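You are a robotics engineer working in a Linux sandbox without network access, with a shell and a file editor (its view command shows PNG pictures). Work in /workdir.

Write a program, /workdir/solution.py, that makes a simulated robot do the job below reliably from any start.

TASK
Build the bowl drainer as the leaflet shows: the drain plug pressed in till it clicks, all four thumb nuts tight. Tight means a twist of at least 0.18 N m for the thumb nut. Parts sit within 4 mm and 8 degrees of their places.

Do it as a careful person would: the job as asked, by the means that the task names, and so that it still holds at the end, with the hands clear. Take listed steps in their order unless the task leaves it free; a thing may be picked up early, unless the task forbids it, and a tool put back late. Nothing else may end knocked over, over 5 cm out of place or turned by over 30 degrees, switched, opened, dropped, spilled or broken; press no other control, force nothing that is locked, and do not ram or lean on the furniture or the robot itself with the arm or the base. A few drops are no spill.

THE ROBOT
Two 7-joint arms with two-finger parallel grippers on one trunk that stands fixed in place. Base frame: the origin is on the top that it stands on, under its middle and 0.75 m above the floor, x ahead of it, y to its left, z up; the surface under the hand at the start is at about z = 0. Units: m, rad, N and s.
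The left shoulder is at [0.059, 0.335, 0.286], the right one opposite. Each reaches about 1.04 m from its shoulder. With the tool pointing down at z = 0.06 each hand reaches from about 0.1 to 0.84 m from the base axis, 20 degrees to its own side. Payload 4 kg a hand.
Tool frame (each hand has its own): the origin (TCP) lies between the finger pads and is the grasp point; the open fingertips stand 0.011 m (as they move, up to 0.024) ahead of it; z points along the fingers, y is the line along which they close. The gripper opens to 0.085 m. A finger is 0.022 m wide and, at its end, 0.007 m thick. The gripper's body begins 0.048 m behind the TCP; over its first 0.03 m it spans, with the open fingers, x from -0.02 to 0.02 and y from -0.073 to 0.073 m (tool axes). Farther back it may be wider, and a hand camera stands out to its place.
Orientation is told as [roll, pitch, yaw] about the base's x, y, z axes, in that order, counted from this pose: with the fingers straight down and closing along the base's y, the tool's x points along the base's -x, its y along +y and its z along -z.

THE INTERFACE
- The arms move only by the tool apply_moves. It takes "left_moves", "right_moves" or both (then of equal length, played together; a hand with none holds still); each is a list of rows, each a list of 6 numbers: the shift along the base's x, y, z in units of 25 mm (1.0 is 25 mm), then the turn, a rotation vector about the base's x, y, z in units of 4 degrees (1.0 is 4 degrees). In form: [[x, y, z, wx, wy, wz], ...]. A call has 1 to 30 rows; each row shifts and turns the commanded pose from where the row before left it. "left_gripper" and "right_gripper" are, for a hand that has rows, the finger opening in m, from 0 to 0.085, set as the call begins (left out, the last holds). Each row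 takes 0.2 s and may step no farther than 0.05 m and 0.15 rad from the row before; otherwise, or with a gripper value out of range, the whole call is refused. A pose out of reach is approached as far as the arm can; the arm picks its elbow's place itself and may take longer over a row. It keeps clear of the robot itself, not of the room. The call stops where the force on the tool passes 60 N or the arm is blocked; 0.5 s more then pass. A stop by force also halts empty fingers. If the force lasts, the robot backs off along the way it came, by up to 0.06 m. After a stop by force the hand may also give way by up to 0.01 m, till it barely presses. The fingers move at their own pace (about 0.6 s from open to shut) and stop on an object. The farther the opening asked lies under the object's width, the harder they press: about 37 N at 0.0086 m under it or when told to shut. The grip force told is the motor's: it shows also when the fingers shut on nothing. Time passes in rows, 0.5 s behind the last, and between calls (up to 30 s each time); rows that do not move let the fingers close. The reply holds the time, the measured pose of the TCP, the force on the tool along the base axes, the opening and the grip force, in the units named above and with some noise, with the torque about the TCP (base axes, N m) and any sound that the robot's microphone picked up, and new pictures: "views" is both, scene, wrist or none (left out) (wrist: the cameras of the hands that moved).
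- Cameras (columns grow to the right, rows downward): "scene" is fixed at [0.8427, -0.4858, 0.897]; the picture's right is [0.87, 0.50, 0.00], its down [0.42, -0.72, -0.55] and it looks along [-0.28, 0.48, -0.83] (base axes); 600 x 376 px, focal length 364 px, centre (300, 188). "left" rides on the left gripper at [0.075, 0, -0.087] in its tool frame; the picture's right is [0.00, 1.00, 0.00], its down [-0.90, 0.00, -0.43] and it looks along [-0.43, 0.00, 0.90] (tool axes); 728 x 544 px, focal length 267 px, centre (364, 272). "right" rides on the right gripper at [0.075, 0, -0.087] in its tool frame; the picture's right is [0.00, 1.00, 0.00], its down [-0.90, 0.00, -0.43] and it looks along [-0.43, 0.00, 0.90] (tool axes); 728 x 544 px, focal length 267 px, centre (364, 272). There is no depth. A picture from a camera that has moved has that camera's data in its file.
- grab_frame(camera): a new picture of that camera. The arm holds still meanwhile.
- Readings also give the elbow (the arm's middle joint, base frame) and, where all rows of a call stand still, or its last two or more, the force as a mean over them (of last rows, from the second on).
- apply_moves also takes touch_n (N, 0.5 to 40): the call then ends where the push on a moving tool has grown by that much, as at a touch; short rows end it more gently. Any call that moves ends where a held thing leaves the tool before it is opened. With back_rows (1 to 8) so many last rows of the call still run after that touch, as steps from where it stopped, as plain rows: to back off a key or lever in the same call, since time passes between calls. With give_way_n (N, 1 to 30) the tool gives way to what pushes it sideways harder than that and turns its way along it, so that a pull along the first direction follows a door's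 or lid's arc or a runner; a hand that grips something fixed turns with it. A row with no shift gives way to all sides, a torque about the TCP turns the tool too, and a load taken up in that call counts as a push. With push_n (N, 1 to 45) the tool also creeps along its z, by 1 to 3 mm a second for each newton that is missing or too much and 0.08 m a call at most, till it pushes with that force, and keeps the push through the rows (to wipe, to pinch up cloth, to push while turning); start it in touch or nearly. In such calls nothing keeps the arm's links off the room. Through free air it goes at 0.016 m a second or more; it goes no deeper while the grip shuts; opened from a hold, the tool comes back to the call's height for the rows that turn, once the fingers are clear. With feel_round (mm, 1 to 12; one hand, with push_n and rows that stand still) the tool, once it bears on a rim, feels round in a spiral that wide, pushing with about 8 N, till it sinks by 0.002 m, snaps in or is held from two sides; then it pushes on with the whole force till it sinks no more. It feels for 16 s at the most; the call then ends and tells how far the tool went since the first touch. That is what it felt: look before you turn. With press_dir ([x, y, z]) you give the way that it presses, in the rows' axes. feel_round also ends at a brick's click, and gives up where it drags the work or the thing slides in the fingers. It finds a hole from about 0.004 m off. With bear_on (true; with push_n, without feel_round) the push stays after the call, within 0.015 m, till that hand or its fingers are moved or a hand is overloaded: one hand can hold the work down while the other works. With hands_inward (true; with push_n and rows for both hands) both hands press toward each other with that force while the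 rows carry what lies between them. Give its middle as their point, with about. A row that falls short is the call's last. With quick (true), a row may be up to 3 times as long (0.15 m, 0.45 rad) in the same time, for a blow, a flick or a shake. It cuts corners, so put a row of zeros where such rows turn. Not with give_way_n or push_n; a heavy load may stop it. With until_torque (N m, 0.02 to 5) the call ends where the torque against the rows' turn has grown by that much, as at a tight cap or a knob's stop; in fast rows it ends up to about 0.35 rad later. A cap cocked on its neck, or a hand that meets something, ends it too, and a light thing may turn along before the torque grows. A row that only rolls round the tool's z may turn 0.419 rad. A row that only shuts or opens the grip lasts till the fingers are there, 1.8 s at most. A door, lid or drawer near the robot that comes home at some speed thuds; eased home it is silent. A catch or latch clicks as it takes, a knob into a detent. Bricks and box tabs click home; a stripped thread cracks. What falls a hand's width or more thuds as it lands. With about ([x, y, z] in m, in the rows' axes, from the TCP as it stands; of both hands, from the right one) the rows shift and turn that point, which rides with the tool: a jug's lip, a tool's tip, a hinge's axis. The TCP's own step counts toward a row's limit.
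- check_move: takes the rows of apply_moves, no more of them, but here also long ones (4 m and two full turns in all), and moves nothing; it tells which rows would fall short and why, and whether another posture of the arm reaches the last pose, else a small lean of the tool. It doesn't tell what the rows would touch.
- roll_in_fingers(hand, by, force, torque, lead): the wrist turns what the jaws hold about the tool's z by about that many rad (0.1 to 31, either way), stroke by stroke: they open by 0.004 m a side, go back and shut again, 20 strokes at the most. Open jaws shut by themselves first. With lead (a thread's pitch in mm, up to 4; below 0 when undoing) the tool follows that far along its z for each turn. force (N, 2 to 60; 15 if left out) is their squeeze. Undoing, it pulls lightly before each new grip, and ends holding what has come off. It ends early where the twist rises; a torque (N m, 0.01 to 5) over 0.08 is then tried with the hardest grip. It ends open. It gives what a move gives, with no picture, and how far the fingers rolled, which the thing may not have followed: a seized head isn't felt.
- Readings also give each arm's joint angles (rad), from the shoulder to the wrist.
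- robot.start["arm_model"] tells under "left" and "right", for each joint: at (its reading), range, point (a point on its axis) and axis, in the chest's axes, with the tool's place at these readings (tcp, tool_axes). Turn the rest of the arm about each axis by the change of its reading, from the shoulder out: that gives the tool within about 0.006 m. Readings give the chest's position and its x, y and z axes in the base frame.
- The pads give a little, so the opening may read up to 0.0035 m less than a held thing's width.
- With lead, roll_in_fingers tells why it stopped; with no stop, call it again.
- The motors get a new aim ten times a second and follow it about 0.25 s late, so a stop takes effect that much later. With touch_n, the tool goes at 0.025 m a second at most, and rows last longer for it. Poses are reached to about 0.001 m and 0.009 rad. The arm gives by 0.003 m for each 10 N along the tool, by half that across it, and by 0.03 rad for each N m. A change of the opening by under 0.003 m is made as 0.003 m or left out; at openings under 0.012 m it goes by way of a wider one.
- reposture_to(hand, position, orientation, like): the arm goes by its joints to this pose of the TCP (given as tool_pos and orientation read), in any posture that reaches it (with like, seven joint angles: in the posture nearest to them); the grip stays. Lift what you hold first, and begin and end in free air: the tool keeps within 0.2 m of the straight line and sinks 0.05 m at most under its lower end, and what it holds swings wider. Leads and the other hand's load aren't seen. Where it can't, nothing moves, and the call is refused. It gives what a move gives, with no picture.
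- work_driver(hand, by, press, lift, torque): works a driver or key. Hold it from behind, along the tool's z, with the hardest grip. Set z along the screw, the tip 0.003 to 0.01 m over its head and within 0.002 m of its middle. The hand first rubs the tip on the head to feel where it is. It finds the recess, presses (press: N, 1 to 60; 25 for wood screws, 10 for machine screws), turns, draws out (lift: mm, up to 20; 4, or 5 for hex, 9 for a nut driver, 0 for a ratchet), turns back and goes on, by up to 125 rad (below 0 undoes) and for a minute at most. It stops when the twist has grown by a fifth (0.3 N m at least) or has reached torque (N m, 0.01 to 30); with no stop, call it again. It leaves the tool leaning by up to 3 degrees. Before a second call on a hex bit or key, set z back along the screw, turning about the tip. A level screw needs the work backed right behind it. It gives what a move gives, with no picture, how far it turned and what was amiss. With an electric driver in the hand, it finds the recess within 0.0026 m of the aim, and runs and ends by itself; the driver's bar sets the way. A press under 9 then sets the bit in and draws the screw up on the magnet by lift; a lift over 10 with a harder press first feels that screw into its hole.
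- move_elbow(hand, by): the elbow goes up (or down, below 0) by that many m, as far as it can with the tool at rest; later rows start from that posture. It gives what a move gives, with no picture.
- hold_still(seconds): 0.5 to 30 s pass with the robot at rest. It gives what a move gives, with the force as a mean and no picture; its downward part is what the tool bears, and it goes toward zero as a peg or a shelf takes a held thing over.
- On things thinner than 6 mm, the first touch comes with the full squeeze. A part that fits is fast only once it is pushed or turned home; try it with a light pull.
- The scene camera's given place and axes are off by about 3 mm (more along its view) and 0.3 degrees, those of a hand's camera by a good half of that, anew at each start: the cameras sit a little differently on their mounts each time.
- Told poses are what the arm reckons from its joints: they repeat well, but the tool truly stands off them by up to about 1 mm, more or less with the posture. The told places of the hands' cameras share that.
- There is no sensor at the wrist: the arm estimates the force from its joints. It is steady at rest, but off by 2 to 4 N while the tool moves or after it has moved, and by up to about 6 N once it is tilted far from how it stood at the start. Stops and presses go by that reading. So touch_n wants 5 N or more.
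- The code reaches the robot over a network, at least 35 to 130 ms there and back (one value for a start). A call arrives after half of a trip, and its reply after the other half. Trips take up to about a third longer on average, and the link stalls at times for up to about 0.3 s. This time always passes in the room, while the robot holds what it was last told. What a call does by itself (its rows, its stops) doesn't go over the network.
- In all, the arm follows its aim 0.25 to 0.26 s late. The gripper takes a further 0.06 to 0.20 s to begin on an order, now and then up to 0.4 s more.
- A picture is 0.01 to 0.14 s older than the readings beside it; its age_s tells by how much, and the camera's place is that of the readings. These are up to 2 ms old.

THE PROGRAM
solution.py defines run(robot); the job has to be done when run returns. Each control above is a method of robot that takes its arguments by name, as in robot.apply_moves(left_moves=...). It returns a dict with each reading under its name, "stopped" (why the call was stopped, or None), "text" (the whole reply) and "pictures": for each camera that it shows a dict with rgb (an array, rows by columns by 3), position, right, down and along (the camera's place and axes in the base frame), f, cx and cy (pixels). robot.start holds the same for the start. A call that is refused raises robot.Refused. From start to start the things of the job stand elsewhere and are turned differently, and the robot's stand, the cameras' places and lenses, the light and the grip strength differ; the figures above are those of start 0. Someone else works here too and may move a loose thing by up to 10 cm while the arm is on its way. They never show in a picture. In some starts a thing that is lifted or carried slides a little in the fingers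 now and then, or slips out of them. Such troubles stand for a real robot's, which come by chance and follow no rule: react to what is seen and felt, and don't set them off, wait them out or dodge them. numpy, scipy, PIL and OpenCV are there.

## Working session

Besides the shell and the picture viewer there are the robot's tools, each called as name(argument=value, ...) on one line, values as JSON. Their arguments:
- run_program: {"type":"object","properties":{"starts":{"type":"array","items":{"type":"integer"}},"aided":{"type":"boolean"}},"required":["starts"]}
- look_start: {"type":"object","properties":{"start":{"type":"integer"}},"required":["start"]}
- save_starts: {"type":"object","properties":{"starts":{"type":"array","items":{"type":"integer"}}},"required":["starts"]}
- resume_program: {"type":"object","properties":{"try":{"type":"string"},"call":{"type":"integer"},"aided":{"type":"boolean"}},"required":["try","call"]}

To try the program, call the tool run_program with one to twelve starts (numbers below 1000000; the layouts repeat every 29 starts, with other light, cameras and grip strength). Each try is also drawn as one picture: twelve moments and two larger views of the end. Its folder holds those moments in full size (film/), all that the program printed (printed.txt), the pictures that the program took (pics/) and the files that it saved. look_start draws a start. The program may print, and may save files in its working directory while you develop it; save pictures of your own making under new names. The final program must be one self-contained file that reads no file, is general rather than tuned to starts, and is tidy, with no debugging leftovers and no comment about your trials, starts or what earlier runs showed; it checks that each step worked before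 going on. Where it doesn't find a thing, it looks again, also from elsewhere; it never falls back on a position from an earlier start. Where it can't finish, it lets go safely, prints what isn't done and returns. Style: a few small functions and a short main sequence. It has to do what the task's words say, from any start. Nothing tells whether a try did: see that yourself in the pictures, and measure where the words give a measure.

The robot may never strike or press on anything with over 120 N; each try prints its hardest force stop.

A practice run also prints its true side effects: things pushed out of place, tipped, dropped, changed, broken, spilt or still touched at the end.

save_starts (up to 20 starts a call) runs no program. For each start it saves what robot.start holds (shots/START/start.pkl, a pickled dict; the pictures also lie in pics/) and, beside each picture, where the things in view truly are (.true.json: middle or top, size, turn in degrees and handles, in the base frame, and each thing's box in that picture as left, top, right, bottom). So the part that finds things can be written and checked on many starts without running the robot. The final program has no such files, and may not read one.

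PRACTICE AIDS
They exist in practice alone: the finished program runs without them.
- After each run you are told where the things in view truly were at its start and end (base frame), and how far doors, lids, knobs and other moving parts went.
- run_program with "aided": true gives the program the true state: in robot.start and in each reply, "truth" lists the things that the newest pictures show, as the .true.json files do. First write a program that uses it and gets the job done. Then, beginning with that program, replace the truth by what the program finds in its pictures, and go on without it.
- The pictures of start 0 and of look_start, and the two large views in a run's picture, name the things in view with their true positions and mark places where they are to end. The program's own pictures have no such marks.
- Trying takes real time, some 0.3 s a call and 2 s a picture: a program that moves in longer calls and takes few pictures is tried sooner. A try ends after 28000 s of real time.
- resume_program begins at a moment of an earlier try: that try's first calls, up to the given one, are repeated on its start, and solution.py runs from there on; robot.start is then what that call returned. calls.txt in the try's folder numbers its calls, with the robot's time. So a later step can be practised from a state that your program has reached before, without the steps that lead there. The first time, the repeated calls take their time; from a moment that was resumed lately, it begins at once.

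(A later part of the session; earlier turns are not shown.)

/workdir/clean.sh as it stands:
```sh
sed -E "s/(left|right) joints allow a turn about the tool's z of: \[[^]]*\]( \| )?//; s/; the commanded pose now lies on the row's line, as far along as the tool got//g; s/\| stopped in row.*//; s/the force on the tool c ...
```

```bash
cd /workdir; grep -n -i -A14 "===== drain plug" runs/006_start0/printed.txt | cut -c1-420 | head -60; echo ......; grep -n -i -A40 "===== thumb nut" runs/006_start0/printed.txt | cut -c1-600 | head -70
```

```text
99:===== drain plug real 389 call 43
100-   plan drain plug 0.04 left 
101-#44 t155.5 [0.6+15.2s] apply {'left_moves': 18, 'left_gripper': 0.085, 'views': 'wrist'}  left joints allow a turn about the tool's z of: [4.363, -3.491]
102-   relocate drain plug q0.63 d[-0.3 -1.  -0.6] r[ 0.1 -0.  -2.7] err [-0.5 -0.8 -2.1] tilt 0/0
103-#45 t156.9 [0.1+1.4s] apply {'left_moves': 1, 'left_gripper': 0.045}  left joints allow a turn about the tool's z of: [4.363, -3.665]
104-#46 t160.3 [0.0+3.9s] apply {'left_moves': 14, 'touch_n': 9}  left joints allow a turn about the tool's z of: [4.363, -3.665]
105-#47 t161.9 [0.0+3.4s] apply {'left_moves': 1, 'left_gripper': 0.02}  left joints allow a turn about the tool's z of: [4.363, -3.665]
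106-#48 t167.0 [0.1+16.3s] apply {'left_moves': 22, 'views': 'wrist'}  left joints allow a turn about the tool's z of: [3.665, -4.189]
107-   load q0.60 d[-1.2  0.1 -0.1] r[ 0.  -1.8 -0. ] err [-1.   0.5 -2.2] tilt 2/0
108-   load q0.49 d[-2.3  0.1  0.5] r[-0.1 -5.1 -0. ] err [-1.4  0.8 -2.8] tilt 5/0
109-   tray drip tray q0.72 d[ 0.3  0.2 -0. ] r[-0.  -0.  -0.1] err [-0.6 -0.4 -0.3] tilt 0/0
110-#49 t168.2 [0.5+2.0s] apply {'left_moves': 2}  left joints allow a turn about the tool's z of: [3.665, -4.363]
111-#50 t170.1 [0.0+4.3s] apply {'left_moves': 6, 'touch_n': 7} stopped in row 6 (left hand): the force on the tool changed by as much as was asked; the commanded pose now lies on the row's line, as far along as the tool got left joints allow a turn about the tool's z of: [3.665, -4.363] | stopped in row 6 (left hand): the force on the tool changed by as much as was asked; the commanded pose now lies on the row's lin
112-   lowered d[-0.2 -0.2  3.2] r[0.1 0.  0.2] F [0.4 0.4 0.4] gap 28.4
113-#51 t171.9 [0.0+6.0s] apply {'left_moves': 6, 'push_n': 32}  left joints allow a turn about the tool's z of: [3.665, -4.363]
......
388:===== thumb nut real 1378 call 195
389-   plan thumb nut 0.01 left 
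390-#196 t530.4 [0.3+24.9s] apply {'left_moves': 22, 'left_gripper': 0.085, 'views': 'wrist'}  left joints allow a turn about the tool's z of: [3.665, -3.84] | hardest press of base, trunk or arm so far: 69 N | stops so far: 5
391-   relocate thumb nut q0.74 d[-0.3 -0.4 -0.1] r[-0.1 -0.4 -0.4] err [-59.5 114.4  -0.4] tilt 0/0
392-#197 t531.7 [0.1+2.9s] apply {'left_moves': 1, 'left_gripper': 0.04}  left joints allow a turn about the tool's z of: [3.665, -3.84] | hardest press of base, trunk or arm so far: 69 N | stops so far: 5
393-#198 t532.9 [0.0+2.5s] apply {'left_moves': 3, 'touch_n': 9}  left joints allow a turn about the tool's z of: [3.665, -3.84] | hardest press of base, trunk or arm so far: 69 N | stops so far: 5
394-#199 t533.9 [0.0+2.6s] apply {'left_moves': 1, 'left_gripper': 0.0156}  left joints allow a turn about the tool's z of: [3.665, -3.84] | hardest press of base, trunk or arm so far: 69 N | stops so far: 5
395-#200 t538.1 [0.1+27.0s] apply {'left_moves': 18, 'views': 'wrist'}  left joints allow a turn about the tool's z of: [3.84, -3.665] | hardest press of base, trunk or arm so far: 69 N | stops so far: 5
396-   load q0.71 d[ 0.1 -0.3  0.1] r[0.5 1.7 0.2] err [-135.6  -31.9  174.4] tilt 2/0
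397-   load q0.60 d[ 0.2 -0.4  0.1] r[1.1 2.3 0.5] err [-135.6  -31.9  174.4] tilt 2/0
398-   tray drip tray q0.71 d[ 0.6 -0.4 -0.1] r[ 0.  -0.1  0.2] err [-1.1 -0.1 -0.3] tilt 0/0
399-#201 t539.3 [0.2+4.0s] apply {'left_moves': 2}  left joints allow a turn about the tool's z of: [3.84, -3.665] | hardest press of base, trunk or arm so far: 69 N | stops so far: 5
400-#202 t541.3 [0.0+10.5s] apply {'left_moves': 7, 'touch_n': 7} stopped in row 7 (left hand): the force on the tool changed by as much as was asked; the commanded pose now lies on the row's line, as far along as the tool got left joints allow a turn about the tool's z of: [3.84, -3.665] | hardest press of base, trunk or arm so far: 69 N | stops so far: 5 | stopped in row 7 (left hand): the force on the tool changed by as much as was asked; the commanded pose now lies on the row's line, as far along as the tool got
401-   lowered d[ 0.5 -0.   5.8] r[-0.3 -0.1  0. ] F [ 0.  -0.8  1.8] gap 24.9
402-#203 t604.6 [0.0+202.8s] roll_ {'hand': 'left', 'by': 15.7, 'force': 20, 'torque': 0.27, 'lead': 1.0}  hardest press of base, trunk or arm so far: 69 N | stops so far: 5 | fingers rolled: 15.708 | strokes: 6
403-   rolled d[3.2 0.2 4.5] r[  -5.8    1.4 -179.1] F [ 1.  -1.7 -0.8] gap 38.0
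404-#204 t676.4 [0.0+191.4s] roll_ {'hand': 'left', 'by': 15.7, 'force': 20, 'torque': 0.27, 'lead': 1.0}  hardest press of base, trunk or arm so far: 69 N | stops so far: 5 | fingers rolled: 15.708 | strokes: 6
405-   rolled d[3.1 1.3 3.6] r[  -4.2    1.6 -178.8] F [ 1.7 -1.3  0.2] gap 38.0
406-#205 t677.3 [0.0+2.5s] apply {'left_moves': 1, 'left_gripper': 0.042}  left joints allow a turn about the tool's z of: [0.698, -6.283] | hardest press of base, trunk or arm so far: 69 N | stops so far: 5
407-#206 t678.5 [0.0+12.5s] apply {'left_moves': 3, 'views': 'wrist'}  left joints allow a turn about the tool's z of: [0.698, -6.283] | hardest press of base, trunk or arm so far: 69 N | stops so far: 5
408-   tray drip tray q0.70 d[ 0.3 -0.3  0.5] r[-0.   0.1 -0.1] err [-0.8 -0.4  0.3] tilt 0/0
409-   inspect thumb nut q0.67 d[-0.5  2.6  0.3] r[1.7 3.  2.2] err [-134.4  -30.7  150.7] tilt 4/0
410-   plan thumb nut 0.02 left 
411-#207 t685.5 [0.4+9.0s] apply {'left_moves': 30, 'left_gripper': 0.085}  left joints allow a turn about the tool's z of: [3.665, -3.142] | hardest press of base, trunk or arm so far: 69 N | stops so far: 5
412-#208 t687.0 [0.0+3.7s] apply {'left_moves': 5, 'left_gripper': 0.085, 'views': 'wrist'}  left joints allow a turn about the tool's z of: [3.665, -3.316] | hardest press of base, trunk or arm so far: 69 N | stops so far: 5
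413-   relocate thumb nut q0.73 d[ 0.9 -0.8 -0.6] r[-0.1 -0.3 -0.6] err [ 0.  -0.6 -0.1] tilt 0/0
414-#209 t688.5 [0.2+1.9s] apply {'left_moves': 1, 'left_gripper': 0.04}  left joints allow a turn about the tool's z of: [3.665, -3.316] | hardest press of base, trunk or arm so far: 69 N | stops so far: 5
415-#210 t689.6 [0.0+1.8s] apply {'left_moves': 3, 'touch_n': 9}  left joints allow a turn about the tool's z of: [3.665, -3.316] | hardest press of base, trunk or arm so far: 69 N | stops so far: 5
416-#211 t690.8 [0.0+2.2s] apply {'left_moves': 1, 'left_gripper': 0.0156}  left joints allow a turn about the tool's z of: [3.665, -3.316] | hardest press of base, trunk or arm so far: 69 N | stops so far: 5
417-#212 t692.9 [0.1+6.5s] apply {'left_moves': 21, 'views': 'wrist'} stopped in row 8 (left hand): the held thing left the tool; the commanded pose is now the measured one left joints allow a turn about the tool's z of: [3.491, -3.142] | hardest press of base, trunk or arm so far: 69 N | stops so far: 5 | stopped in row 8 (left hand): the held thing left the tool; the commanded pose is now the measured one
418-Trying again: the thumb nut slipped out of the fingers
419-   plan thumb nut 0.03 left 
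420-#213 t696.9 [0.2+14.5s] apply {'left_moves': 13, 'left_gripper': 0.085, 'views': 'wrist'}  left joints allow a turn about the tool's z of: [4.189, -3.491] | hardest press of base, trunk or arm so far: 69 N | stops so far: 5
421-   relocate thumb nut q0.72 d[ 0.4 -0.2 -0.1] r[-0.1 -0.3 -0. ] err [-0.1 -0.5 -0.3] tilt 0/0
422-#214 t698.3 [0.1+1.9s] apply {'left_moves': 1, 'left_gripper': 0.04}  left joints allow a turn about the tool's z of: [4.189, -3.491] | hardest press of base, trunk or arm so far: 69 N | stops so far: 5
423-#215 t699.4 [0.0+1.7s] apply {'left_moves': 3, 'touch_n': 9}  left joints allow a turn about the tool's z of: [4.189, -3.491] | hardest press of base, trunk or arm so far: 69 N | stops so far: 5
424-#216 t700.6 [0.0+2.1s] apply {'left_moves': 1, 'left_gripper': 0.0156}  left joints allow a turn about the tool's z of: [4.189, -3.491] | hardest press of base, trunk or arm so far: 69 N | stops so far: 5
425-#217 t705.6 [0.1+11.3s] apply {'left_moves': 22, 'views': 'wrist'}  left joints allow a turn about the tool's z of: [4.363, -3.84] | hardest press of base, trunk or arm so far: 69 N | stops so far: 5
426-   load q0.78 d[-0.4  0.1  0.3] r[0.2 1.2 0.1] err [-0.9 -0.7 -1. ] tilt 1/1
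427-   load q0.66 d[-1.4 -0.   1.4] r[ 0.6  0.8 -0.1] err [-1.7 -0.3 -2.2] tilt 1/1
428-   tray drip tray q0.68 d[-0.2  0.5 -0.3] r[-0.   0.   0.1] err [-1.   0.1 -0.1] tilt 0/0
```

```bash
cd /workdir; sh clean.sh runs/006_start0/printed.txt | sed -n '/===== thumb nut/,$p' | cut -c1-330 | tail -62; echo; cat runs/006_start0/calls.txt | tail -5; ls runs/006_start0/ runs/006_start0/film | head -40
```

```text
Trying again: the thumb nut slipped out of the fingers
   plan thumb nut 0.03 left 
   relocate thumb nut q0.72 d[ 0.4 -0.2 -0.1] r[-0.1 -0.3 -0. ] err [-0.1 -0.5 -0.3] tilt 0/0
#215 t699.4 [0.0+1.7s] {left: 3, touch_n: 9}  HARD: 69 N | st: 5
   load q0.78 d[-0.4  0.1  0.3] r[0.2 1.2 0.1] err [-0.9 -0.7 -1. ] tilt 1/1
   tray drip tray q0.68 d[-0.2  0.5 -0.3] r[-0.   0.   0.1] err [-1.   0.1 -0.1] tilt 0/0
#219 t708.8 [0.0+6.4s] {left: 7, touch_n: 7} stopped in row 7 (left hand): TOUCH HARD: 69 N | st: 5 
   lowered d[ 0.7 -0.4  5.9] r[-0.2  0.  -0.1] F [ 1.1 -1.7  1.1] gap 25.5
#220 t771.3 [0.0+185.7s] roll_ {hand: left, by: 15.7, force: 20, torque: 0.27, lead: 1.0}  HARD: 69 N | st: 5 | fingers rolled: 15.708 | strokes: 6
   rolled d[ 2.5 -0.6  4.7] r[  -3.6    2.6 -178.9] F [-0.2 -1.8  0.2] gap 38.3
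#221 t830.6 [0.0+145.0s] roll_ {hand: left, by: 15.7, force: 20, torque: 0.27, lead: 1.0}  HARD: 69 N | st: 5 | fingers rolled: 13.439 | strokes: 5
   rolled d[ 1.7 -0.4  2.5] r[  2.7  -1.4 130.7] F [ 0.8 -2.   0.9] gap 38.3
#222 t884.0 [0.0+149.6s] roll_ {hand: left, by: 15.7, force: 20, torque: 0.27, lead: 1.0} the twist at the wrist rose to the torque asked for HARD: 69 N | st: 5 | fingers rolled: 8.762 | strokes: 5 | stopped: the twist at the wrist rose to the torque asked for
   rolled d[ 1.1 -0.1  1.4] r[  -2.9    1.5 -170.7] F [ 2.3  0.1 -0.7] gap 38.9
   tray drip tray q0.69 d[ 1.3 -0.1  0.1] r[-0.1 -0.1 -0.2] err [-0.7  0.   0. ] tilt 0/0
   inspect thumb nut q0.71 d[ 0.3 -0.5 -0.9] r[-0.9  3.1  5.1] err [-0.5 -0.  -1.8] tilt 3/0
   plan thumb nut 0.03 left 
   relocate thumb nut q0.00 d[ 0.  -1.2  0. ] r[-0.7 -1.3  1.2] err [-81.8 249.7  -0.1] tilt 0/0
   find thumb nut [(0.56, 0.84, [472, 384, 14], 0), (0.49, 0.27, [482, 384, 19], 90), (0.47, 0.38, [467, 382, 14], 180), (0.44, 0.57, [475, 384, 15], 3), (0.43, 0.13, [494, 381, 19], 90), (0.4, -0.01, [684, 345, 18], 90), (0.39, 0.53, [473, 383, 14], 1), (0.39, 0.14, [488, 381, 14], 180), (0.35, -0.04, [672, 391, 19], 90), (0.34
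Trying again: the thumb nut is not where it was
   plan thumb nut 0.35 left 
   relocate thumb nut q0.70 d[-0.2 -0.1 -0.1] r[ 0.  -0.1  0.6] err [-190.   284.5   -0.3] tilt 0/0
#229 t902.2 [0.0+1.8s] {left: 3, touch_n: 9}  HARD: 69 N | st: 5
   load q0.73 d[0.4 0.  0.6] r[0.  3.  0.1] err [  -6.1 -209.4   23.2] tilt 3/0
   tray drip tray q0.69 d[ 0.1 -0.5 -0.2] r[ 0.  0. -0.] err [-0.6 -0.4 -0.1] tilt 0/0
#232 t911.3 [0.3+4.9s] {left: 4, touch_n: 9 V}  HARD: 69 N | st: 5
   load q0.74 d[-0.2 -0.1  0.4] r[0.  0.5 0.1] err [  -6.4 -209.7   15.7] tilt 0/0
   tray drip tray q0.72 d[-0.2  0.2  0.3] r[-0.  0.  0.] err [-0.8 -0.3  0.1] tilt 0/0
#234 t914.4 [0.0+7.5s] {left: 7, touch_n: 7} stopped in row 7 (left hand): TOUCH HARD: 69 N | st: 5 
   lowered d[0.1 0.5 4.6] r[ 0.  -0.4 -0.1] F [1.3 0.3 1. ] gap 24.9
#235 t975.9 [0.0+171.3s] roll_ {hand: left, by: 15.7, force: 20, torque: 0.27, lead: 1.0}  HARD: 69 N | st: 5 | fingers rolled: 15.533 | strokes: 6
   rolled d[0.3 0.7 4.2] r[  -3.1    9.3 -169.7] F [ 2.  -0.1  0.2] gap 38.0
   tray drip tray q0.66 d[-0.9 -0.5 -0.2] r[-0.1 -0.  -0.2] err [-0.7 -0.8 -0.1] tilt 0/0
   inspect thumb nut q0.69 d[ 0.5 -1.4  0.7] r[1.7 3.1 6.4] err [  -5.4 -212.5   -0.2] tilt 3/0
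   plan thumb nut 2.32 left 
   relocate thumb nut q0.00 d[-0.6  0.6  0. ] r[-0.3  0.9 -0.3] err [-190.   284.6   -0.1] tilt 0/0
   find thumb nut [(0.35, -0.04, [528, 423, 19], 90), (0.34, -0.04, [517, 425, 19], 90), (0.33, -0.0, [570, 441, 18], 90), (0.33, -0.04, [564, 425, 19], 90), (0.33, -0.04, [493, 423, 19], 90)]
Trying again: the thumb nut is not where it was
   find thumb nut [(0.41, -0.04, [552, 429, 19], 90), (0.34, -0.03, [386, 426, 17], 44), (0.31, -0.03, [483, 429, 19], 90), (0.31, -0.04, [496, 428, 19], 90), (0.31, -0.04, [385, 335, 19], 90)]
   find thumb nut [(0.3, -0.03, [374, 274, 16], 8), (0.28, -0.04, [509, 428, 19], 90), (0.28, -0.04, [527, 429, 19], 90), (0.28, -0.04, [540, 429, 19], 90), (0.26, -0.01, [373, 423, 19], 90)]
   find thumb nut [(0.32, -0.04, [578, 433, 19], 90), (0.31, -0.03, [622, 445, 17], 88), (0.29, -0.04, [600, 434, 19], 90), (0.26, -0.02, [490, 441, 18], 90), (0.25, -0.04, [449, 433, 19], 90)]
   find thumb nut [(0.33, -0.04, [377, 240, 19], 90), (0.32, -0.04, [377, 264, 19], 90), (0.31, -0.03, [371, 271, 17], 22), (0.31, 0.02, [361, 187, 19], 90), (0.29, -0.03, [376, 214, 18], 53)]
   find thumb nut [(0.42, -0.02, [563, 145, 19], 100), (0.24, -0.01, [416, 172, 19], 90)]
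   find thumb nut [(0.35, -0.01, [678, 418, 16], 29), (0.35, -0.04, [676, 433, 19], 90), (0.31, -0.02, [687, 342, 13], 108), (0.31, -0.04, [649, 433, 17], 39), (0.31, 0.04, [689, 402, 13], 110), (0.2, -0.01, [679, 425, 17], 40)]
   find thumb nut [(0.42, -0.01, [568, 146, 19], 90), (0.33, 0.02, [689, 221, 16], 104), (0.32, 0.09, [690, 357, 12], 105), (0.32, -0.04, [692, 243, 13], 90), (0.32, -0.04, [681, 222, 19], 90)]
   find thumb nut [(0.41, 0.05, [383, 140, 33], 90), (0.34, 0.06, [381, 67, 33], 90), (0.33, -0.04, [376, 195, 19], 90), (0.31, 0.11, [381, 116, 32], 90), (0.3, -0.02, [377, 208, 18], 46)]
   find thumb nut [(0.65, 0.71, [661, 99, 13], 0), (0.56, 0.22, [662, 99, 14], 180), (0.5, 0.62, [661, 99, 13], 1), (0.44, 0.32, [662, 103, 16], 83), (0.43, -0.01, [560, 112, 19], 90), (0.42, 0.03, [556, 139, 19], 90), (0.37, 0.33, [663, 98, 15], 60)]
   plan thumb nut 1.77 left 
   relocate thumb nut q0.75 d[ 0.2 -0.3  0.4] r[-0.1 -0.4  1.1] err [-0.5 -0.4 -0.1] tilt 0/0
#251 t1032.3 [0.0+1.2s] {left: 3, touch_n: 9}  HARD: 69 N | st: 5
   load q0.73 d[-0.3 -0.2  0.4] r[ 0.2  2.9 -0. ] err [-1.  -0.6 -0.5] tilt 3/1
   tray drip tray q0.72 d[0.  0.1 0.4] r[0. 0. 0.] err [-0.7 -0.7  0.3] tilt 0/0
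#254 t1039.7 [0.3+4.3s] {left: 4, touch_n: 9 V}  HARD: 69 N | st: 5
   load q0.74 d[-0.  -0.   0.4] r[0.  0.9 0.1] err [-0.7 -0.2 -1.6] tilt 1/4
   tray drip tray q0.75 d[ 0.1 -0.2 -0.1] r[ 0. -0.  0.] err [-0.6 -0.8  0.2] tilt 0/0
#256 t1042.9 [0.0+7.9s] {left: 7, touch_n: 7} stopped in row 7 (left hand): TOUCH HARD: 69 N | st: 5 
   lowered d[0.6 0.1 5.3] r[ 0.3 -0.2 -0.1] F [ 0.2 -0.9  2.3] gap 24.9
#257 t1104.6 [0.0+192.7s] roll_ {hand: left, by: 15.7, force: 20, torque: 0.27, lead: 1.0}  HARD: 69 N | st: 5 | fingers rolled: 15.708 | strokes: 6
   rolled d[ 2.  -2.9  5.1] r[ -11.3    5.7 -179. ] F [ 2.1  0.6 -1.8] gap 38.0
   tray drip tray q0.53 d[ 1.3 -5.2 -0.1] r[-0.   0.  -0.1] err [-1.4 -1.   0.2] tilt 0/0
   inspect thumb nut q0.72 d[-0.8  1.3  3.4] r[3.4 3.8 0.6] err [-1.4  0.3 -0.3] tilt 5/0
END real 3011 in calls 2925 calls 262 pics 87

258 1105.8 s apply_moves
259 1106.9 s apply_moves
260 1113.9 s apply_moves
261 1118.8 s apply_moves
262 1120.4 s apply_moves
runs/006_start0/:
calls.txt
film
film.png
pics
printed.txt
solution.py

runs/006_start0/film:
00_0s.png
01_30s.png
02_89s.png
03_129s.png
04_167s.png
05_209s.png
06_260s.png
07_324s.png
08_403s.png
09_605s.png
10_884s.png
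11_1120s.png
```

```bash
cd /workdir; grep -n -i "rolled\|roll_" runs/00[345]_*/printed.txt runs/006_start17/printed.txt | cut -c1-420 | head -60
```

```text
runs/006_start17/printed.txt:338:#167 t552.9 [0.0+279.4s] roll_ {'hand': 'right', 'by': 15.7, 'force': 20, 'torque': 0.27, 'lead': 1.0}  fingers rolled: 15.708 | strokes: 6
runs/006_start17/printed.txt:339:   rolled d[1.3 0.1 4.7] r[  -8.6   -2.4 -179.3] F [ 0.1 -0.7  0.7] gap 38.7
runs/006_start17/printed.txt:363:#179 t643.4 [0.0+151.8s] roll_ {'hand': 'right', 'by': 15.7, 'force': 20, 'torque': 0.27, 'lead': 1.0}  fingers rolled: 15.708 | strokes: 6
runs/006_start17/printed.txt:364:   rolled d[-0.   1.1  5.3] r[  -5.7   -2.6 -179.2] F [ 0.7 -0.9 -0.6] gap 38.7
runs/006_start17/printed.txt:387:#191 t733.6 [0.0+172.7s] roll_ {'hand': 'right', 'by': 15.7, 'force': 20, 'torque': 0.27, 'lead': 1.0}  fingers rolled: 15.708 | strokes: 6
runs/006_start17/printed.txt:388:   rolled d[0.7 0.6 6.3] r[ -11.8   -4.2 -179.1] F [-0.2 -0.9  0. ] gap 38.7
runs/006_start17/printed.txt:434:#217 t871.5 [0.0+124.4s] roll_ {'hand': 'right', 'by': 15.7, 'force': 20, 'torque': 0.27, 'lead': 1.0}  fingers rolled: 15.708 | strokes: 6
runs/006_start17/printed.txt:435:   rolled d[1.7 0.3 5.1] r[ -10.1   -5.1 -179.6] F [-0.1 -1.2  1.1] gap 38.0
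runs/006_start17/printed.txt:436:#218 t931.3 [0.0+133.1s] roll_ {'hand': 'right', 'by': 15.7, 'force': 20, 'torque': 0.27, 'lead': 1.0}  fingers rolled: 12.566 | strokes: 5
runs/006_start17/printed.txt:437:   rolled d[ 2.4 -1.3  3.6] r[ 10.2   5.6 179.3] F [-0.8 -0.3 -0.2] gap 38.0
runs/006_start17/printed.txt:438:#219 t995.0 [0.0+153.6s] roll_ {'hand': 'right', 'by': 15.7, 'force': 20, 'torque': 0.27, 'lead': 1.0} the twist at the wrist rose to the torque asked for fingers rolled: 9.652 | strokes: 6 | stopped: the twist at the wrist rose to the torque asked for
runs/006_start17/printed.txt:439:   rolled d[ 2.5 -1.4  4.1] r[ -1.6  -1.  -33.2] F [-0.9 -1.6  0.2] gap 38.0
```

```bash
cd /workdir; for s in 0 17; do echo "--- $s"; grep -E "^   (inspect|relocate)" runs/006_start$s/printed.txt | cut -c1-95; done
```

```text
--- 0
   relocate wire hoop q0.79 d[-0.9 -0.4 -0.2] r[-0.2 -0.   0.1] err [-0.9  0.  -0.1] tilt 0/0
   inspect wire hoop q0.76 d[-0.7 -0.2 -1. ] r[-0.1 -0.2  0.4] err [-2.  -0.6 -1.2] tilt 0/0
   relocate wire hoop q0.81 d[-0.4 -0.7 -0.3] r[ 0.  -0.   0.3] err [-0.6 -0.7 -0. ] tilt 0/0
   inspect wire hoop q0.80 d[-0.4  0.1 -1.1] r[-0.1 -0.7  0.2] err [-1.8 -0.1 -1.6] tilt 1/0
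   relocate wire hoop q0.66 d[-0.2 -0.1 -0.1] r[0.  0.3 0.2] err [-0.4 -0.3  0.4] tilt 0/0
   inspect wire hoop q0.82 d[ 0.  -0.1 -0.4] r[ 0.  -1.2  0.1] err [-1.5 -0.8 -0.9] tilt 1/0
   relocate drain plug q0.63 d[-0.3 -1.  -0.6] r[ 0.1 -0.  -2.7] err [-0.5 -0.8 -2.1] tilt 0/0
   inspect drain plug q0.79 d[-1.1 -0.1 -0.9] r[-0.2  1.1  0.3] err [-0.6 -1.3 -0.6] tilt 1/0
   relocate spoon holder q0.87 d[-0.3 -0.4  0. ] r[0.  0.1 0.1] err [-0.6 -0.6 -0.1] tilt 0/0
   inspect spoon holder q0.85 d[ 0.2 -0.7  0.2] r[-0.3 -0.3 -0.5] err [-0.1 -0.8  0.1] tilt 0/0
   relocate cross divider q0.84 d[-0.1 -0.2 -0.4] r[-0.  -0.   0.2] err [-0.5 -0.5 -0.4] tilt 0
   inspect cross divider q0.90 d[-0.2 -0.5 -0.2] r[-0.2  0.2  0.6] err [-1.3  0.  -1.3] tilt 0/
   relocate rack leg q0.72 d[-0.7 -1.1  0.2] r[-0.2  0.1  0.1] err [-0.5 -2.2 -0. ] tilt 90/90
   inspect rack leg q0.73 d[ 1.3 -0.8 -0.2] r[ 1.1 -0.4 -0.3] err [-0.4 -2.7 -1.9] tilt 1/0
   relocate rack leg q0.72 d[-1.3 -0.9  0.5] r[-0.2 -0.1 -0.3] err [-0.6 -2.1  0.1] tilt 90/90
   inspect rack leg q0.46 d[ 0.1 -0.  -1. ] r[ 0.1 -0.2  0. ] err [-0.9  0.5 -2.4] tilt 0/0
   relocate rack leg q0.64 d[ 0.6 -0.1  0.3] r[-0.2 -0.1  0.2] err [ 0.5 -1.1  0.2] tilt 90/90
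   inspect rack leg q0.57 d[0.1 1.9 0.4] r[-0.9 -0.2  1. ] err [-0.3  3.2 -1.6] tilt 1/0
   relocate rack leg q0.64 d[0.7 0.2 0.3] r[-0.2  0.2  0.2] err [ 0.6 -1.2  0.2] tilt 90/90
   relocate rack leg q0.62 d[ 0.2 -0.3  0.6] r[-0.2  0.   0.2] err [ 0.  -1.2  0.3] tilt 90/90
   relocate rack leg q0.66 d[ 1.1  1.2 -0.9] r[0.7 0.  0.6] err [ 0.8  0.3 -0.2] tilt 90/90
   inspect rack leg q0.69 d[0.2 0.4 0.8] r[ 0.2 -0.4 -0.2] err [-0.2  0.6 -0.6] tilt 1/0
   relocate wire shelf q0.76 d[ 0.6 -0.1  0.8] r[-0.1 -0.2  0. ] err [1.2 0.4 1.5] tilt 0/0
   inspect wire shelf q0.67 d[1.1 1.1 1.9] r[ 0.1 -0.5  0. ] err [0.4 0.6 1.6] tilt 1/0
   relocate side rail q0.95 d[ 0.2 -0.3  0.1] r[-0.2 -0.   0. ] err [-0.2 -0.7 -0.5] tilt 0/0
   inspect side rail q0.83 d[ 0.9 -0.6 -0.2] r[ 0.1  0.3 -0.2] err [-0.5 -0.5 -1.4] tilt 0/0
   relocate side rail q0.81 d[-0.2 -0.8 -0.3] r[ 0.2 -0.1  0.1] err [-0.5 -0.5 -0.2] tilt 0/0
   relocate side rail q0.79 d[ 0.1 -0.3 -0. ] r[ 0. -0.  0.] err [-0.2 -1.  -0.2] tilt 0/0
   inspect side rail q0.75 d[ 2.  -1.1  1.6] r[ 0.1 -1.   0.2] err [-0.6 -0.1 -0.1] tilt 1/0
   relocate thumb nut q0.74 d[-0.3 -0.4 -0.1] r[-0.1 -0.4 -0.4] err [-59.5 114.4  -0.4] tilt 0/
   inspect thumb nut q0.67 d[-0.5  2.6  0.3] r[1.7 3.  2.2] err [-134.4  -30.7  150.7] tilt 4/0
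   relocate thumb nut q0.73 d[ 0.9 -0.8 -0.6] r[-0.1 -0.3 -0.6] err [ 0.  -0.6 -0.1] tilt 0/0
   relocate thumb nut q0.72 d[ 0.4 -0.2 -0.1] r[-0.1 -0.3 -0. ] err [-0.1 -0.5 -0.3] tilt 0/0
   inspect thumb nut q0.71 d[ 0.3 -0.5 -0.9] r[-0.9  3.1  5.1] err [-0.5 -0.  -1.8] tilt 3/0
   relocate thumb nut q0.00 d[ 0.  -1.2  0. ] r[-0.7 -1.3  1.2] err [-81.8 249.7  -0.1] tilt 0/
   relocate thumb nut q0.70 d[-0.2 -0.1 -0.1] r[ 0.  -0.1  0.6] err [-190.   284.5   -0.3] tilt
   inspect thumb nut q0.69 d[ 0.5 -1.4  0.7] r[1.7 3.1 6.4] err [  -5.4 -212.5   -0.2] tilt 3/0
   relocate thumb nut q0.00 d[-0.6  0.6  0. ] r[-0.3  0.9 -0.3] err [-190.   284.6   -0.1] tilt
   relocate thumb nut q0.75 d[ 0.2 -0.3  0.4] r[-0.1 -0.4  1.1] err [-0.5 -0.4 -0.1] tilt 0/0
   inspect thumb nut q0.72 d[-0.8  1.3  3.4] r[3.4 3.8 0.6] err [-1.4  0.3 -0.3] tilt 5/0
--- 17
   relocate wire hoop q0.74 d[-0.1  0.6  0.3] r[ 0.2  0.  -0. ] err [ 0.6  0.2 -0. ] tilt 0/0
   inspect wire hoop q0.81 d[-0.6 -0.7 -1. ] r[ 0.2 -0.2  0.5] err [-0.7 -0.5 -1.6] tilt 0/0
   relocate wire hoop q0.71 d[-0.1  1.4  0.3] r[ 0.4  0.2 -0.1] err [ 0.1  0.7 -0. ] tilt 0/0
   inspect wire hoop q0.77 d[ 0.3  0.1 -0.2] r[ 1.1 -1.   0.1] err [-0.2 -0.2 -0.6] tilt 2/0
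   relocate wire hoop q0.70 d[0.3 0.8 0.4] r[ 0.2  0.  -0.1] err [ 0.9  0.1 -0.2] tilt 0/0
   inspect wire hoop q0.75 d[0.5 0.1 0.1] r[ 1.1 -1.3 -0.3] err [ 0.2  0.2 -0.2] tilt 2/0
   relocate drain plug q0.46 d[  5.6 -12.4  -1.4] r[-49.2 -25.6   4.1] err [-1.8 -0.  -5.5] til
   relocate drain plug q0.48 d[-1.2 -1.3 -0.7] r[-2.4  6.3 -0.5] err [-2.1 -1.  -6.4] tilt 26/9
   inspect drain plug q0.63 d[-0.7 -0.9  0.7] r[-1.4  2.2 -0.6] err [-1.5  0.9 -4.4] tilt 2/80
   relocate spoon holder q0.90 d[0.2 0.6 0.1] r[-0.  -0.2 -0. ] err [0.8 0.9 0. ] tilt 0/0
   inspect spoon holder q0.71 d[ 1.6  1.6 -0.6] r[ 1.1 -1.4  0.3] err [ 0.8  1.  -0.9] tilt 2/0
   relocate cross divider q0.91 d[-0.7  0.3 -0.5] r[0.1 0.1 0.2] err [-0.3  1.  -0.9] tilt 0/0
   inspect cross divider q0.86 d[-0.3 -0.4  0.3] r[-0.4  0.1  0.4] err [-0.4  1.  -1.1] tilt 0/
   relocate rack leg q0.73 d[-0.7 -0.5  0.8] r[-0.1 -0.1 -0.1] err [ 1.2 -2.1  0.2] tilt 90/90
   inspect rack leg q0.41 d[ 6.3 -5.7  0.6] r[-4.3 -4.5 -1.3] err [ 1.  -0.3 -1.8] tilt 6/0
   relocate rack leg q0.74 d[0.3 0.  0.3] r[ 0.3 -0.1  0.4] err [ 1.4 -2.  -0.1] tilt 90/90
   inspect rack leg q0.00 d[0. 0. 0.] r[0. 0. 0.] err [ 0.8  0.4 -1.8] tilt 0/0
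   relocate rack leg q0.71 d[-0.5  0.1  1. ] r[-0.2  0.1 -0. ] err [ 1.5 -1.5  0.3] tilt 90/90
   inspect rack leg q0.66 d[ 0.9 -0.5  0.3] r[ 1.   0.9 -1.2] err [ 1.8 -1.  -1.5] tilt 1/0
   relocate rack leg q0.70 d[-0.   0.3  0.8] r[-0.1 -0.2  0.1] err [ 1.  -0.9  0.2] tilt 90/90
   inspect rack leg q0.00 d[0. 0. 0.] r[0. 0. 0.] err [-0.1  0.4 -1.6] tilt 0/0
   relocate wire shelf q0.84 d[-0.7  0.2 -0.6] r[ 0.4 -0.2 -0. ] err [ 0.5 -0.6  0.9] tilt 1/0
   inspect wire shelf q0.68 d[1.1 0.4 1.5] r[ 0.5 -0.6  0.1] err [0.8 0.  1.4] tilt 1/0
   relocate side rail q0.90 d[-0.1 -0.3  0.2] r[-0.3 -0.1 -0. ] err [ 0.6 -0.1 -0.4] tilt 0/0
   inspect side rail q0.73 d[1.  0.1 0.5] r[-0.4 -0.7  0.6] err [ 0.4  0.3 -0.6] tilt 1/0
   relocate side rail q0.83 d[ 0.4 -0.1  0.1] r[ 0.1 -0.1 -0.1] err [ 0.6 -0.8 -0.4] tilt 0/0
   relocate side rail q0.82 d[0.1 0.1 0.1] r[ 0.  0. -0.] err [ 0.7 -0.7 -0.3] tilt 0/0
   inspect side rail q0.69 d[1.3 0.2 2. ] r[ 1.5 -1.2 -0.7] err [ 0.4 -0.5  0.7] tilt 2/0
   relocate thumb nut q0.73 d[ 0.   0.4 -0.1] r[ 0.2 -0.2 -0.1] err [ 0.2  0.2 -0.4] tilt 0/0
   inspect thumb nut q0.70 d[ 0.4 -0.2  3.6] r[-1.7  4.5  0.2] err [ 0.3 -0.2 -0.6] tilt 5/0
   relocate thumb nut q0.01 d[-1.9 -1.1  0.3] r[ 1.1 -1.1 -1.8] err [-207.1   -2.5    2.9] tilt
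   relocate thumb nut q0.73 d[-0.1  0.7 -0.2] r[ 0.2 -0.2  0.9] err [-81.8 -31.9   2.7] tilt 0/
   inspect thumb nut q0.68 d[-1.2  0.6  4.1] r[-1.3  3.8  1.6] err [88.8 91.4  0.7] tilt 4/0
   relocate thumb nut q0.75 d[ 0.3  0.3 -0.5] r[ 0.3 -0.2 -0.3] err [-159.3  108.1    2.9] tilt
   inspect thumb nut q0.73 d[-0.9  0.7  4.4] r[-2.7  3.3 -3.1] err [ 148.  -147.5    0.1] tilt 
   relocate thumb nut q0.70 d[ 0.1 -1.   1.9] r[-2.  -0.9 -1.7] err [-0.5 -1.5  2.2] tilt 39/34
   relocate thumb nut q0.01 d[-2.4 -0.7 -1.3] r[-0.  -0.1  1.6] err [ 60.4 -43.5  -0.1] tilt 0/
   relocate thumb nut q0.72 d[0.2 0.7 0.1] r[ 0.1 -0.2  0.1] err [0.6 0.2 0.1] tilt 0/0
   inspect thumb nut q0.71 d[0.1 0.4 0.2] r[ 0.4 -3.2  7.9] err [-0.2  0.4 -1.3] tilt 3/0
```

```bash
cd /workdir; for s in 0 17; do echo "--- $s"; grep -E "^   (lowered|felt|pressed)|^=====|feel_round" runs/006_start$s/printed.txt | sed -E "s/(left|right) joints allow[^]]*\]//" | cut -c1-200; done
```

```text
--- 0
===== wire hoop real 172 call 13
   lowered d[-0.6 -0.3  0.1] r[ 0.1 -0.1  0.5] F [0.3 0.  4.8] gap 13.9
   pressed d[-0.3 -0.7  0. ] r[ 0.1 -0.1  0.3] F [-3.5  3.4 20.1] gap 13.9
   lowered d[0.  0.2 0.4] r[-0.  -0.4  0.2] F [-1.8  0.9  4. ] gap 13.9
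   pressed d[ 0.1 -0.2 -0.1] r[-0.1 -0.5  0.1] F [-4.7  3.4 19.2] gap 13.9
   lowered d[ 0.3 -0.2  1.1] r[ 0.1 -0.3  0.2] F [-0.2  0.   2. ] gap 13.9
   pressed d[ 0.4 -0.5  0.2] r[ 0.1 -0.2  0.1] F [-4.1  5.9 19.6] gap 13.9
===== drain plug real 389 call 43
   lowered d[-0.2 -0.2  3.2] r[0.1 0.  0.2] F [0.4 0.4 0.4] gap 28.4
   pressed d[ 1.4 -0.6 -1.9] r[-0.1 -0.4  0. ] F [-7.1  3.1 30.1] gap 28.7
===== spoon holder real 449 call 53
   lowered d[ 0.4 -0.8 12.3] r[-0.1  0.   0. ] F [0.7 0.7 1.9] gap 51.9
#62 t198.1 [0.0+14.5s] apply {'left_moves': 3, 'push_n': 15, 'feel_round': 4} stopped in row 3 (left hand): it sank and bears again, or is held from two sides; the commanded pose is now the measured o
   felt d[-3.8  3.7  0.3] r[-0.  -0.3 -0.1] F [ 1.5  0.4 -0.1] gap 51.9
   pressed d[-3.3  3.4  0.1] r[-0.  -0.2 -0.1] F [-2.5  2.8 19. ] gap 51.9
===== cross divider real 501 call 65
   lowered d[ 0.8 -0.2 -0.6] r[ 0.2 -0.1  0.3] F [-0.4  1.   3.1] gap 2.9
   pressed d[ 0.6 -0.4 -1. ] r[ 0.1 -0.3  0.2] F [-4.5  2.8 20. ] gap 2.9
===== rack leg real 570 call 75
   lowered d[ 0.4 -0.5 -1. ] r[ 0.1  0.1 -0.2] F [-0.5 -1.5 -1.6] gap 12.8
   pressed d[ 0.  -0.6 -1.5] r[-0.6 -0.2 -0.4] F [ 0.6  1.6 18.7] gap 12.8
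   lowered d[-0.1 -0.3 -1.4] r[-0.3  0.2 -0. ] F [ 1.2 -0.2  2.3] gap 12.8
   pressed d[-0.3 -1.2 -1.9] r[-1.1 -0.2 -0.2] F [ 0.5  1.4 19.6] gap 12.8
   lowered d[-0.6 -0.8  0.6] r[-0.1 -0.1  0.1] F [ 4.2 -1.9  5.8] gap 12.8
   pressed d[ 0.2 -0.2 -0. ] r[ 0.6 -0.1  0.3] F [ 1.2 -4.  19.1] gap 13.3
   lowered d[-0.   0.3 23.6] r[-0.2 -0.2 -0. ] F [ 3.   0.7 -0.3] gap 12.8
#125 t349.7 [0.0+20.8s] apply {'right_moves': 3, 'push_n': 15, 'feel_round': 4} stopped in row 3 (right hand): the arm was blocked (hand on something outside); the commanded pose is now the measured o
   felt d[ 6.7 10.2  5.8] r[ 3.4 -2.7  0.5] F [ 3.6  0.6 -0.9] gap 13.3
   pressed d[15.4 15.9  8.4] r[ 5.  -5.3  0.8] F [ 3.6  0.5 -1.7] gap 13.3
   lowered d[1.3 1.8 3.6] r[ 0.6 -0.6  0.1] F [ 2.5  1.3 -0.9] gap 12.8
   pressed d[7.9 7.7 5.1] r[ 1.8 -2.4  0.8] F [ 3.3  1.1 -0.9] gap 13.3
   lowered d[-0.1  0.4 23.2] r[-0.1  0.1 -0.2] F [3.  2.1 1.3] gap 12.8
#137 t372.9 [0.0+19.5s] apply {'right_moves': 3, 'push_n': 15, 'feel_round': 4} stopped in row 3 (right hand): the arm was blocked (hand on something outside); the commanded pose is now the measured o
   felt d[ 7.8 10.   4.1] r[ 3.5 -2.1  0.3] F [ 4.   0.6 -0.4] gap 13.3
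   pressed d[16.1 16.7  7.4] r[ 4.9 -4.7  0.7] F [2.9 1.7 1.7] gap 13.3
   lowered d[-0.   0.8 25.2] r[-0.1  0.2 -0. ] F [3.5 0.6 0. ] gap 12.8
#152 t411.4 [0.0+18.5s] apply {'right_moves': 3, 'push_n': 15, 'feel_round': 4} stopped in row 3 (right hand): it sank and bears again, or is held from two sides; the commanded pose is now the measure
   felt d[-1.  -1.4  1. ] r[ 0.2 -1.2  0.1] F [ 3.4 -0.2  0.9] gap 12.8
   pressed d[-0.4 -0.9  0.4] r[ 1.2 -1.4  0.2] F [ 2.3 -2.5 20.8] gap 13.3
===== wire shelf real 1076 call 155
   lowered d[0.7 0.5 1.5] r[-0.2 -0.3  0.3] F [-0.8  0.4 -1.5] gap 46.4
   pressed d[1.6 1.3 1.5] r[-0.1 -0.3  0.3] F [-3.2 -1.  18.4] gap 46.4
===== side rail real 1148 call 165
   lowered d[ 1.2 -0.8  1.4] r[ 0.  -0.8 -0.3] F [-0.1 -0.3  4.9] gap 14.5
   pressed d[ 1.4 -1.6  1.4] r[-0.1 -0.8 -0.3] F [-0.9  0.9 18.6] gap 14.5
   lowered d[ 0.3 -0.3  1.8] r[-0.4 -0.8 -0. ] F [ 1.3 -0.8  4.9] gap 14.5
   pressed d[ 1.6 -2.1  1.5] r[-0.7 -0.9  0.2] F [ 0.1  1.2 19. ] gap 14.5
===== thumb nut real 1378 call 195
   lowered d[ 0.5 -0.   5.8] r[-0.3 -0.1  0. ] F [ 0.  -0.8  1.8] gap 24.9
   lowered d[ 0.7 -0.4  5.9] r[-0.2  0.  -0.1] F [ 1.1 -1.7  1.1] gap 25.5
   lowered d[0.1 0.5 4.6] r[ 0.  -0.4 -0.1] F [1.3 0.3 1. ] gap 24.9
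   lowered d[0.6 0.1 5.3] r[ 0.3 -0.2 -0.1] F [ 0.2 -0.9  2.3] gap 24.9
--- 17
===== wire hoop real 155 call 10
   lowered d[-0.2  0.  -0.5] r[-0.2  0.2  0.2] F [-1.9 -0.8  3.1] gap 14.0
   pressed d[ 0.1  0.2 -0.8] r[-0.4  0.4  0.2] F [-6.9 -2.8 20. ] gap 14.0
   lowered d[0.1 0.6 7.5] r[ 0.1 -0.2 -0.1] F [-0.7 -0.9  0.6] gap 14.0
#28 t110.8 [0.0+19.8s] apply {'right_moves': 3, 'push_n': 15, 'feel_round': 4} stopped in row 3 (right hand): it sank and bears again, or is held from two sides; the commanded pose is now the measured
   felt d[-2.4 -2.1 -1.7] r[-0.5  0.5 -0.2] F [-0.8 -0.9  0.5] gap 14.0
   pressed d[-2.  -2.  -1.7] r[-0.5  0.5 -0.2] F [-7.7 -2.7 20.7] gap 14.0
   lowered d[ 0.4 -0.2 -0.9] r[-0.1  0.3 -0.1] F [-0.9 -1.2  2.5] gap 14.0
   pressed d[ 0.7 -0.1 -1. ] r[-0.2  0.2 -0. ] F [-7.3 -2.6 19.9] gap 14.0
===== drain plug real 393 call 41
   lowered d[ 0.2 -0.1 -0.1] r[ 0.1 -0.   0.2] F [ 0.3 -1.3  5.6] gap 27.5
   pressed d[ 0.7 -0.4 -2.2] r[-0.2  0.5 -0.2] F [-6.2 -7.9 32.7] gap 27.2
===== spoon holder real 461 call 52
   lowered d[ 0.8  0.4 11.4] r[-0.   0.1 -0.2] F [-1.2 -2.6  0.8] gap 52.0
#61 t188.9 [0.0+19.3s] apply {'right_moves': 3, 'push_n': 15, 'feel_round': 4} stopped in row 3 (right hand): it sank and bears again, or is held from two sides; the commanded pose is now the measured
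   felt d[-3.7  0.6 -0.9] r[ 0.2 -0.1 -0. ] F [-0.1 -1.2  0.2] gap 52.0
   pressed d[-3.6  0.6 -1.1] r[ 0.3 -0.2 -0. ] F [-4.3 -4.1 18.6] gap 52.0
===== cross divider real 530 call 64
   lowered d[-0.5  0.1  0.5] r[-0.2  0.3  0.3] F [-0.5 -0.9  2.1] gap 2.7
   pressed d[ 0.4 -0.5  0.3] r[-0.2 -0.   0.3] F [-2.9  1.5 18.6] gap 2.7
===== rack leg real 644 call 77
   lowered d[-0.   0.  23.6] r[0.4 0.2 0.1] F [ 2.  -1.8  0.1] gap 12.7
#88 t283.1 [0.0+56.6s] apply {'right_moves': 3, 'push_n': 15, 'feel_round': 4}   | the right tool went since the first touch: [-0.0001, 0.0004, -0.0009]
   felt d[ 0.7  0.3 -1. ] r[0.9 0.6 1.3] F [ 1.4 -0.8  5.7] gap 12.7
   pressed d[ 1.2  0.4 -1.2] r[1.1 0.7 0.4] F [ 0.2 -4.4 19.6] gap 13.2
   lowered d[ 0.2  0.1 -0.8] r[ 0.  -0.1  0. ] F [-2.7 -0.7  3.1] gap 12.7
   pressed d[ 0.7  0.4 -1.4] r[-0.3 -0.9 -0. ] F [-3.5 -0.5 18.4] gap 13.2
   lowered d[ 0.   0.4 -0.3] r[-0.1 -0.2 -0.1] F [-2.1 -0.1  3.7] gap 12.7
   pressed d[ 0.9  0.8 -0.9] r[-0.4 -1.  -0.2] F [-3.7 -1.2 20. ] gap 13.2
   lowered d[ 0.2  0.5 23.1] r[-0.2 -0.5  0. ] F [-2.6 -0.8  1.2] gap 12.7
#124 t379.5 [0.0+26.5s] apply {'right_moves': 3, 'push_n': 15, 'feel_round': 4} stopped in row 3 (right hand): it sank and bears again, or is held from two sides; the commanded pose is now the measure
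   felt d[-0.7  3.1 -1. ] r[-0.5 -0.3 -0. ] F [-1.3 -3.4  1.4] gap 13.2
   pressed d[ 0.9  3.2 -1.8] r[-1.1 -1.1 -0.4] F [-6.5 -2.6 20.5] gap 13.2
===== wire shelf real 1015 call 127
   lowered d[1.1 0.6 2. ] r[-0.3  0.2 -0. ] F [ 0.1 -1.5  1.6] gap 46.5
   pressed d[2.4 0.8 1.7] r[ 0.4 -0.5 -0. ] F [-3.5 -1.  17.8] gap 46.5
===== side rail real 1093 call 137
   lowered d[0.3 0.7 0.8] r[ 0.2 -0.2 -0.2] F [-0.8 -1.1  5.9] gap 14.5
   pressed d[1.9 1.2 0.6] r[ 0.  -0.4  0.2] F [-2.4 -1.2 18.1] gap 14.5
   lowered d[0.1 1.  0.3] r[-0.3 -0.1 -0.3] F [-0.3 -0.8  3.6] gap 14.5
   pressed d[2.7 1.3 0.1] r[-0.1 -0.7 -0.2] F [-2.6 -0.7 19.6] gap 14.5
===== thumb nut real 1235 call 159
   lowered d[0.5 0.2 5.6] r[ 0.1 -0.2  0.1] F [-0.1 -0.9  0.6] gap 25.5
   lowered d[-0.   0.   6.1] r[-0.2 -0.1  0.3] F [-0.2  0.   0.4] gap 25.5
   lowered d[0.5 0.3 6.2] r[-0.  -0.  -0.1] F [-0.4 -1.7  0. ] gap 25.5
   lowered d[0.8 0.6 6.3] r[-0.1 -0.5  0.3] F [-0.1 -2.4  0.9] gap 24.8
```

```bash
cd /workdir; cat runs/*/printed.txt | grep -oE "stopped in row [0-9]+ \((left|right) hand\): [^;|]*|stopped: [^|]*|heard[^|]*|[^|]*leant[^|]*|[^|]*short[^|]*" | sed -E 's/row [0-9]+ \((left|right) hand\)//' | cut -c1-260 | sort | uniq -c | sort -rn | head -30; grep -n -B3 -A12 "#125 t349" runs/006_start0/printed.txt | cut -c1-700 | grep -E "^[0-9]+.#12[56]"
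```

```text
     44 stopped in : the force on the tool changed by as much as was asked
     10 stopped in : the arm was blocked (hand on something outside)
     10 stopped in : it sank and bears again, or is held from two sides
      6 stopped in : the held thing left the tool
      3  the right wrist leant on something, up to 70 N 
      2 stopped: the twist at the wrist rose to the torque asked for
      2  the right wrist leant on something, up to 69 N 
      1 heard: thud 
      1  the right wrist leant on something, up to 20 N 
      1  the right wrist leant on something, up to 14 N 
255:#125 t349.7 [0.0+20.8s] apply {'right_moves': 3, 'push_n': 15, 'feel_round': 4} stopped in row 3 (right hand): the arm was blocked (hand on something outside); the commanded pose is now the measured one right joints allow a turn about the tool's z of: [2.618, -3.491] | the right tool went since the first touch: [0.0063, 0.01, -0.0174] | the right wrist leant on something, up to 69 N | hardest press of base, trunk or arm so far: 68 N | stops so far: 1 | stopped in row 3 (right hand): the arm was blocked (hand on something outside); the commanded pose is now the measured one
257-#126 t351.4 [0.0+6.2s] apply {'right_moves': 6, 'push_n': 20} stopped in row 6 (right hand): the arm was blocked (hand on something outside); the commanded pose is now the measured one right joints allow a turn about the tool's z of: [2.618, -3.491] | the right wrist leant on something, up to 69 N | hardest press of base, trunk or arm so far: 69 N | stops so far: 2 | stopped in row 6 (right hand): the arm was blocked (hand on something outside); the commanded pose is now the measured one
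```

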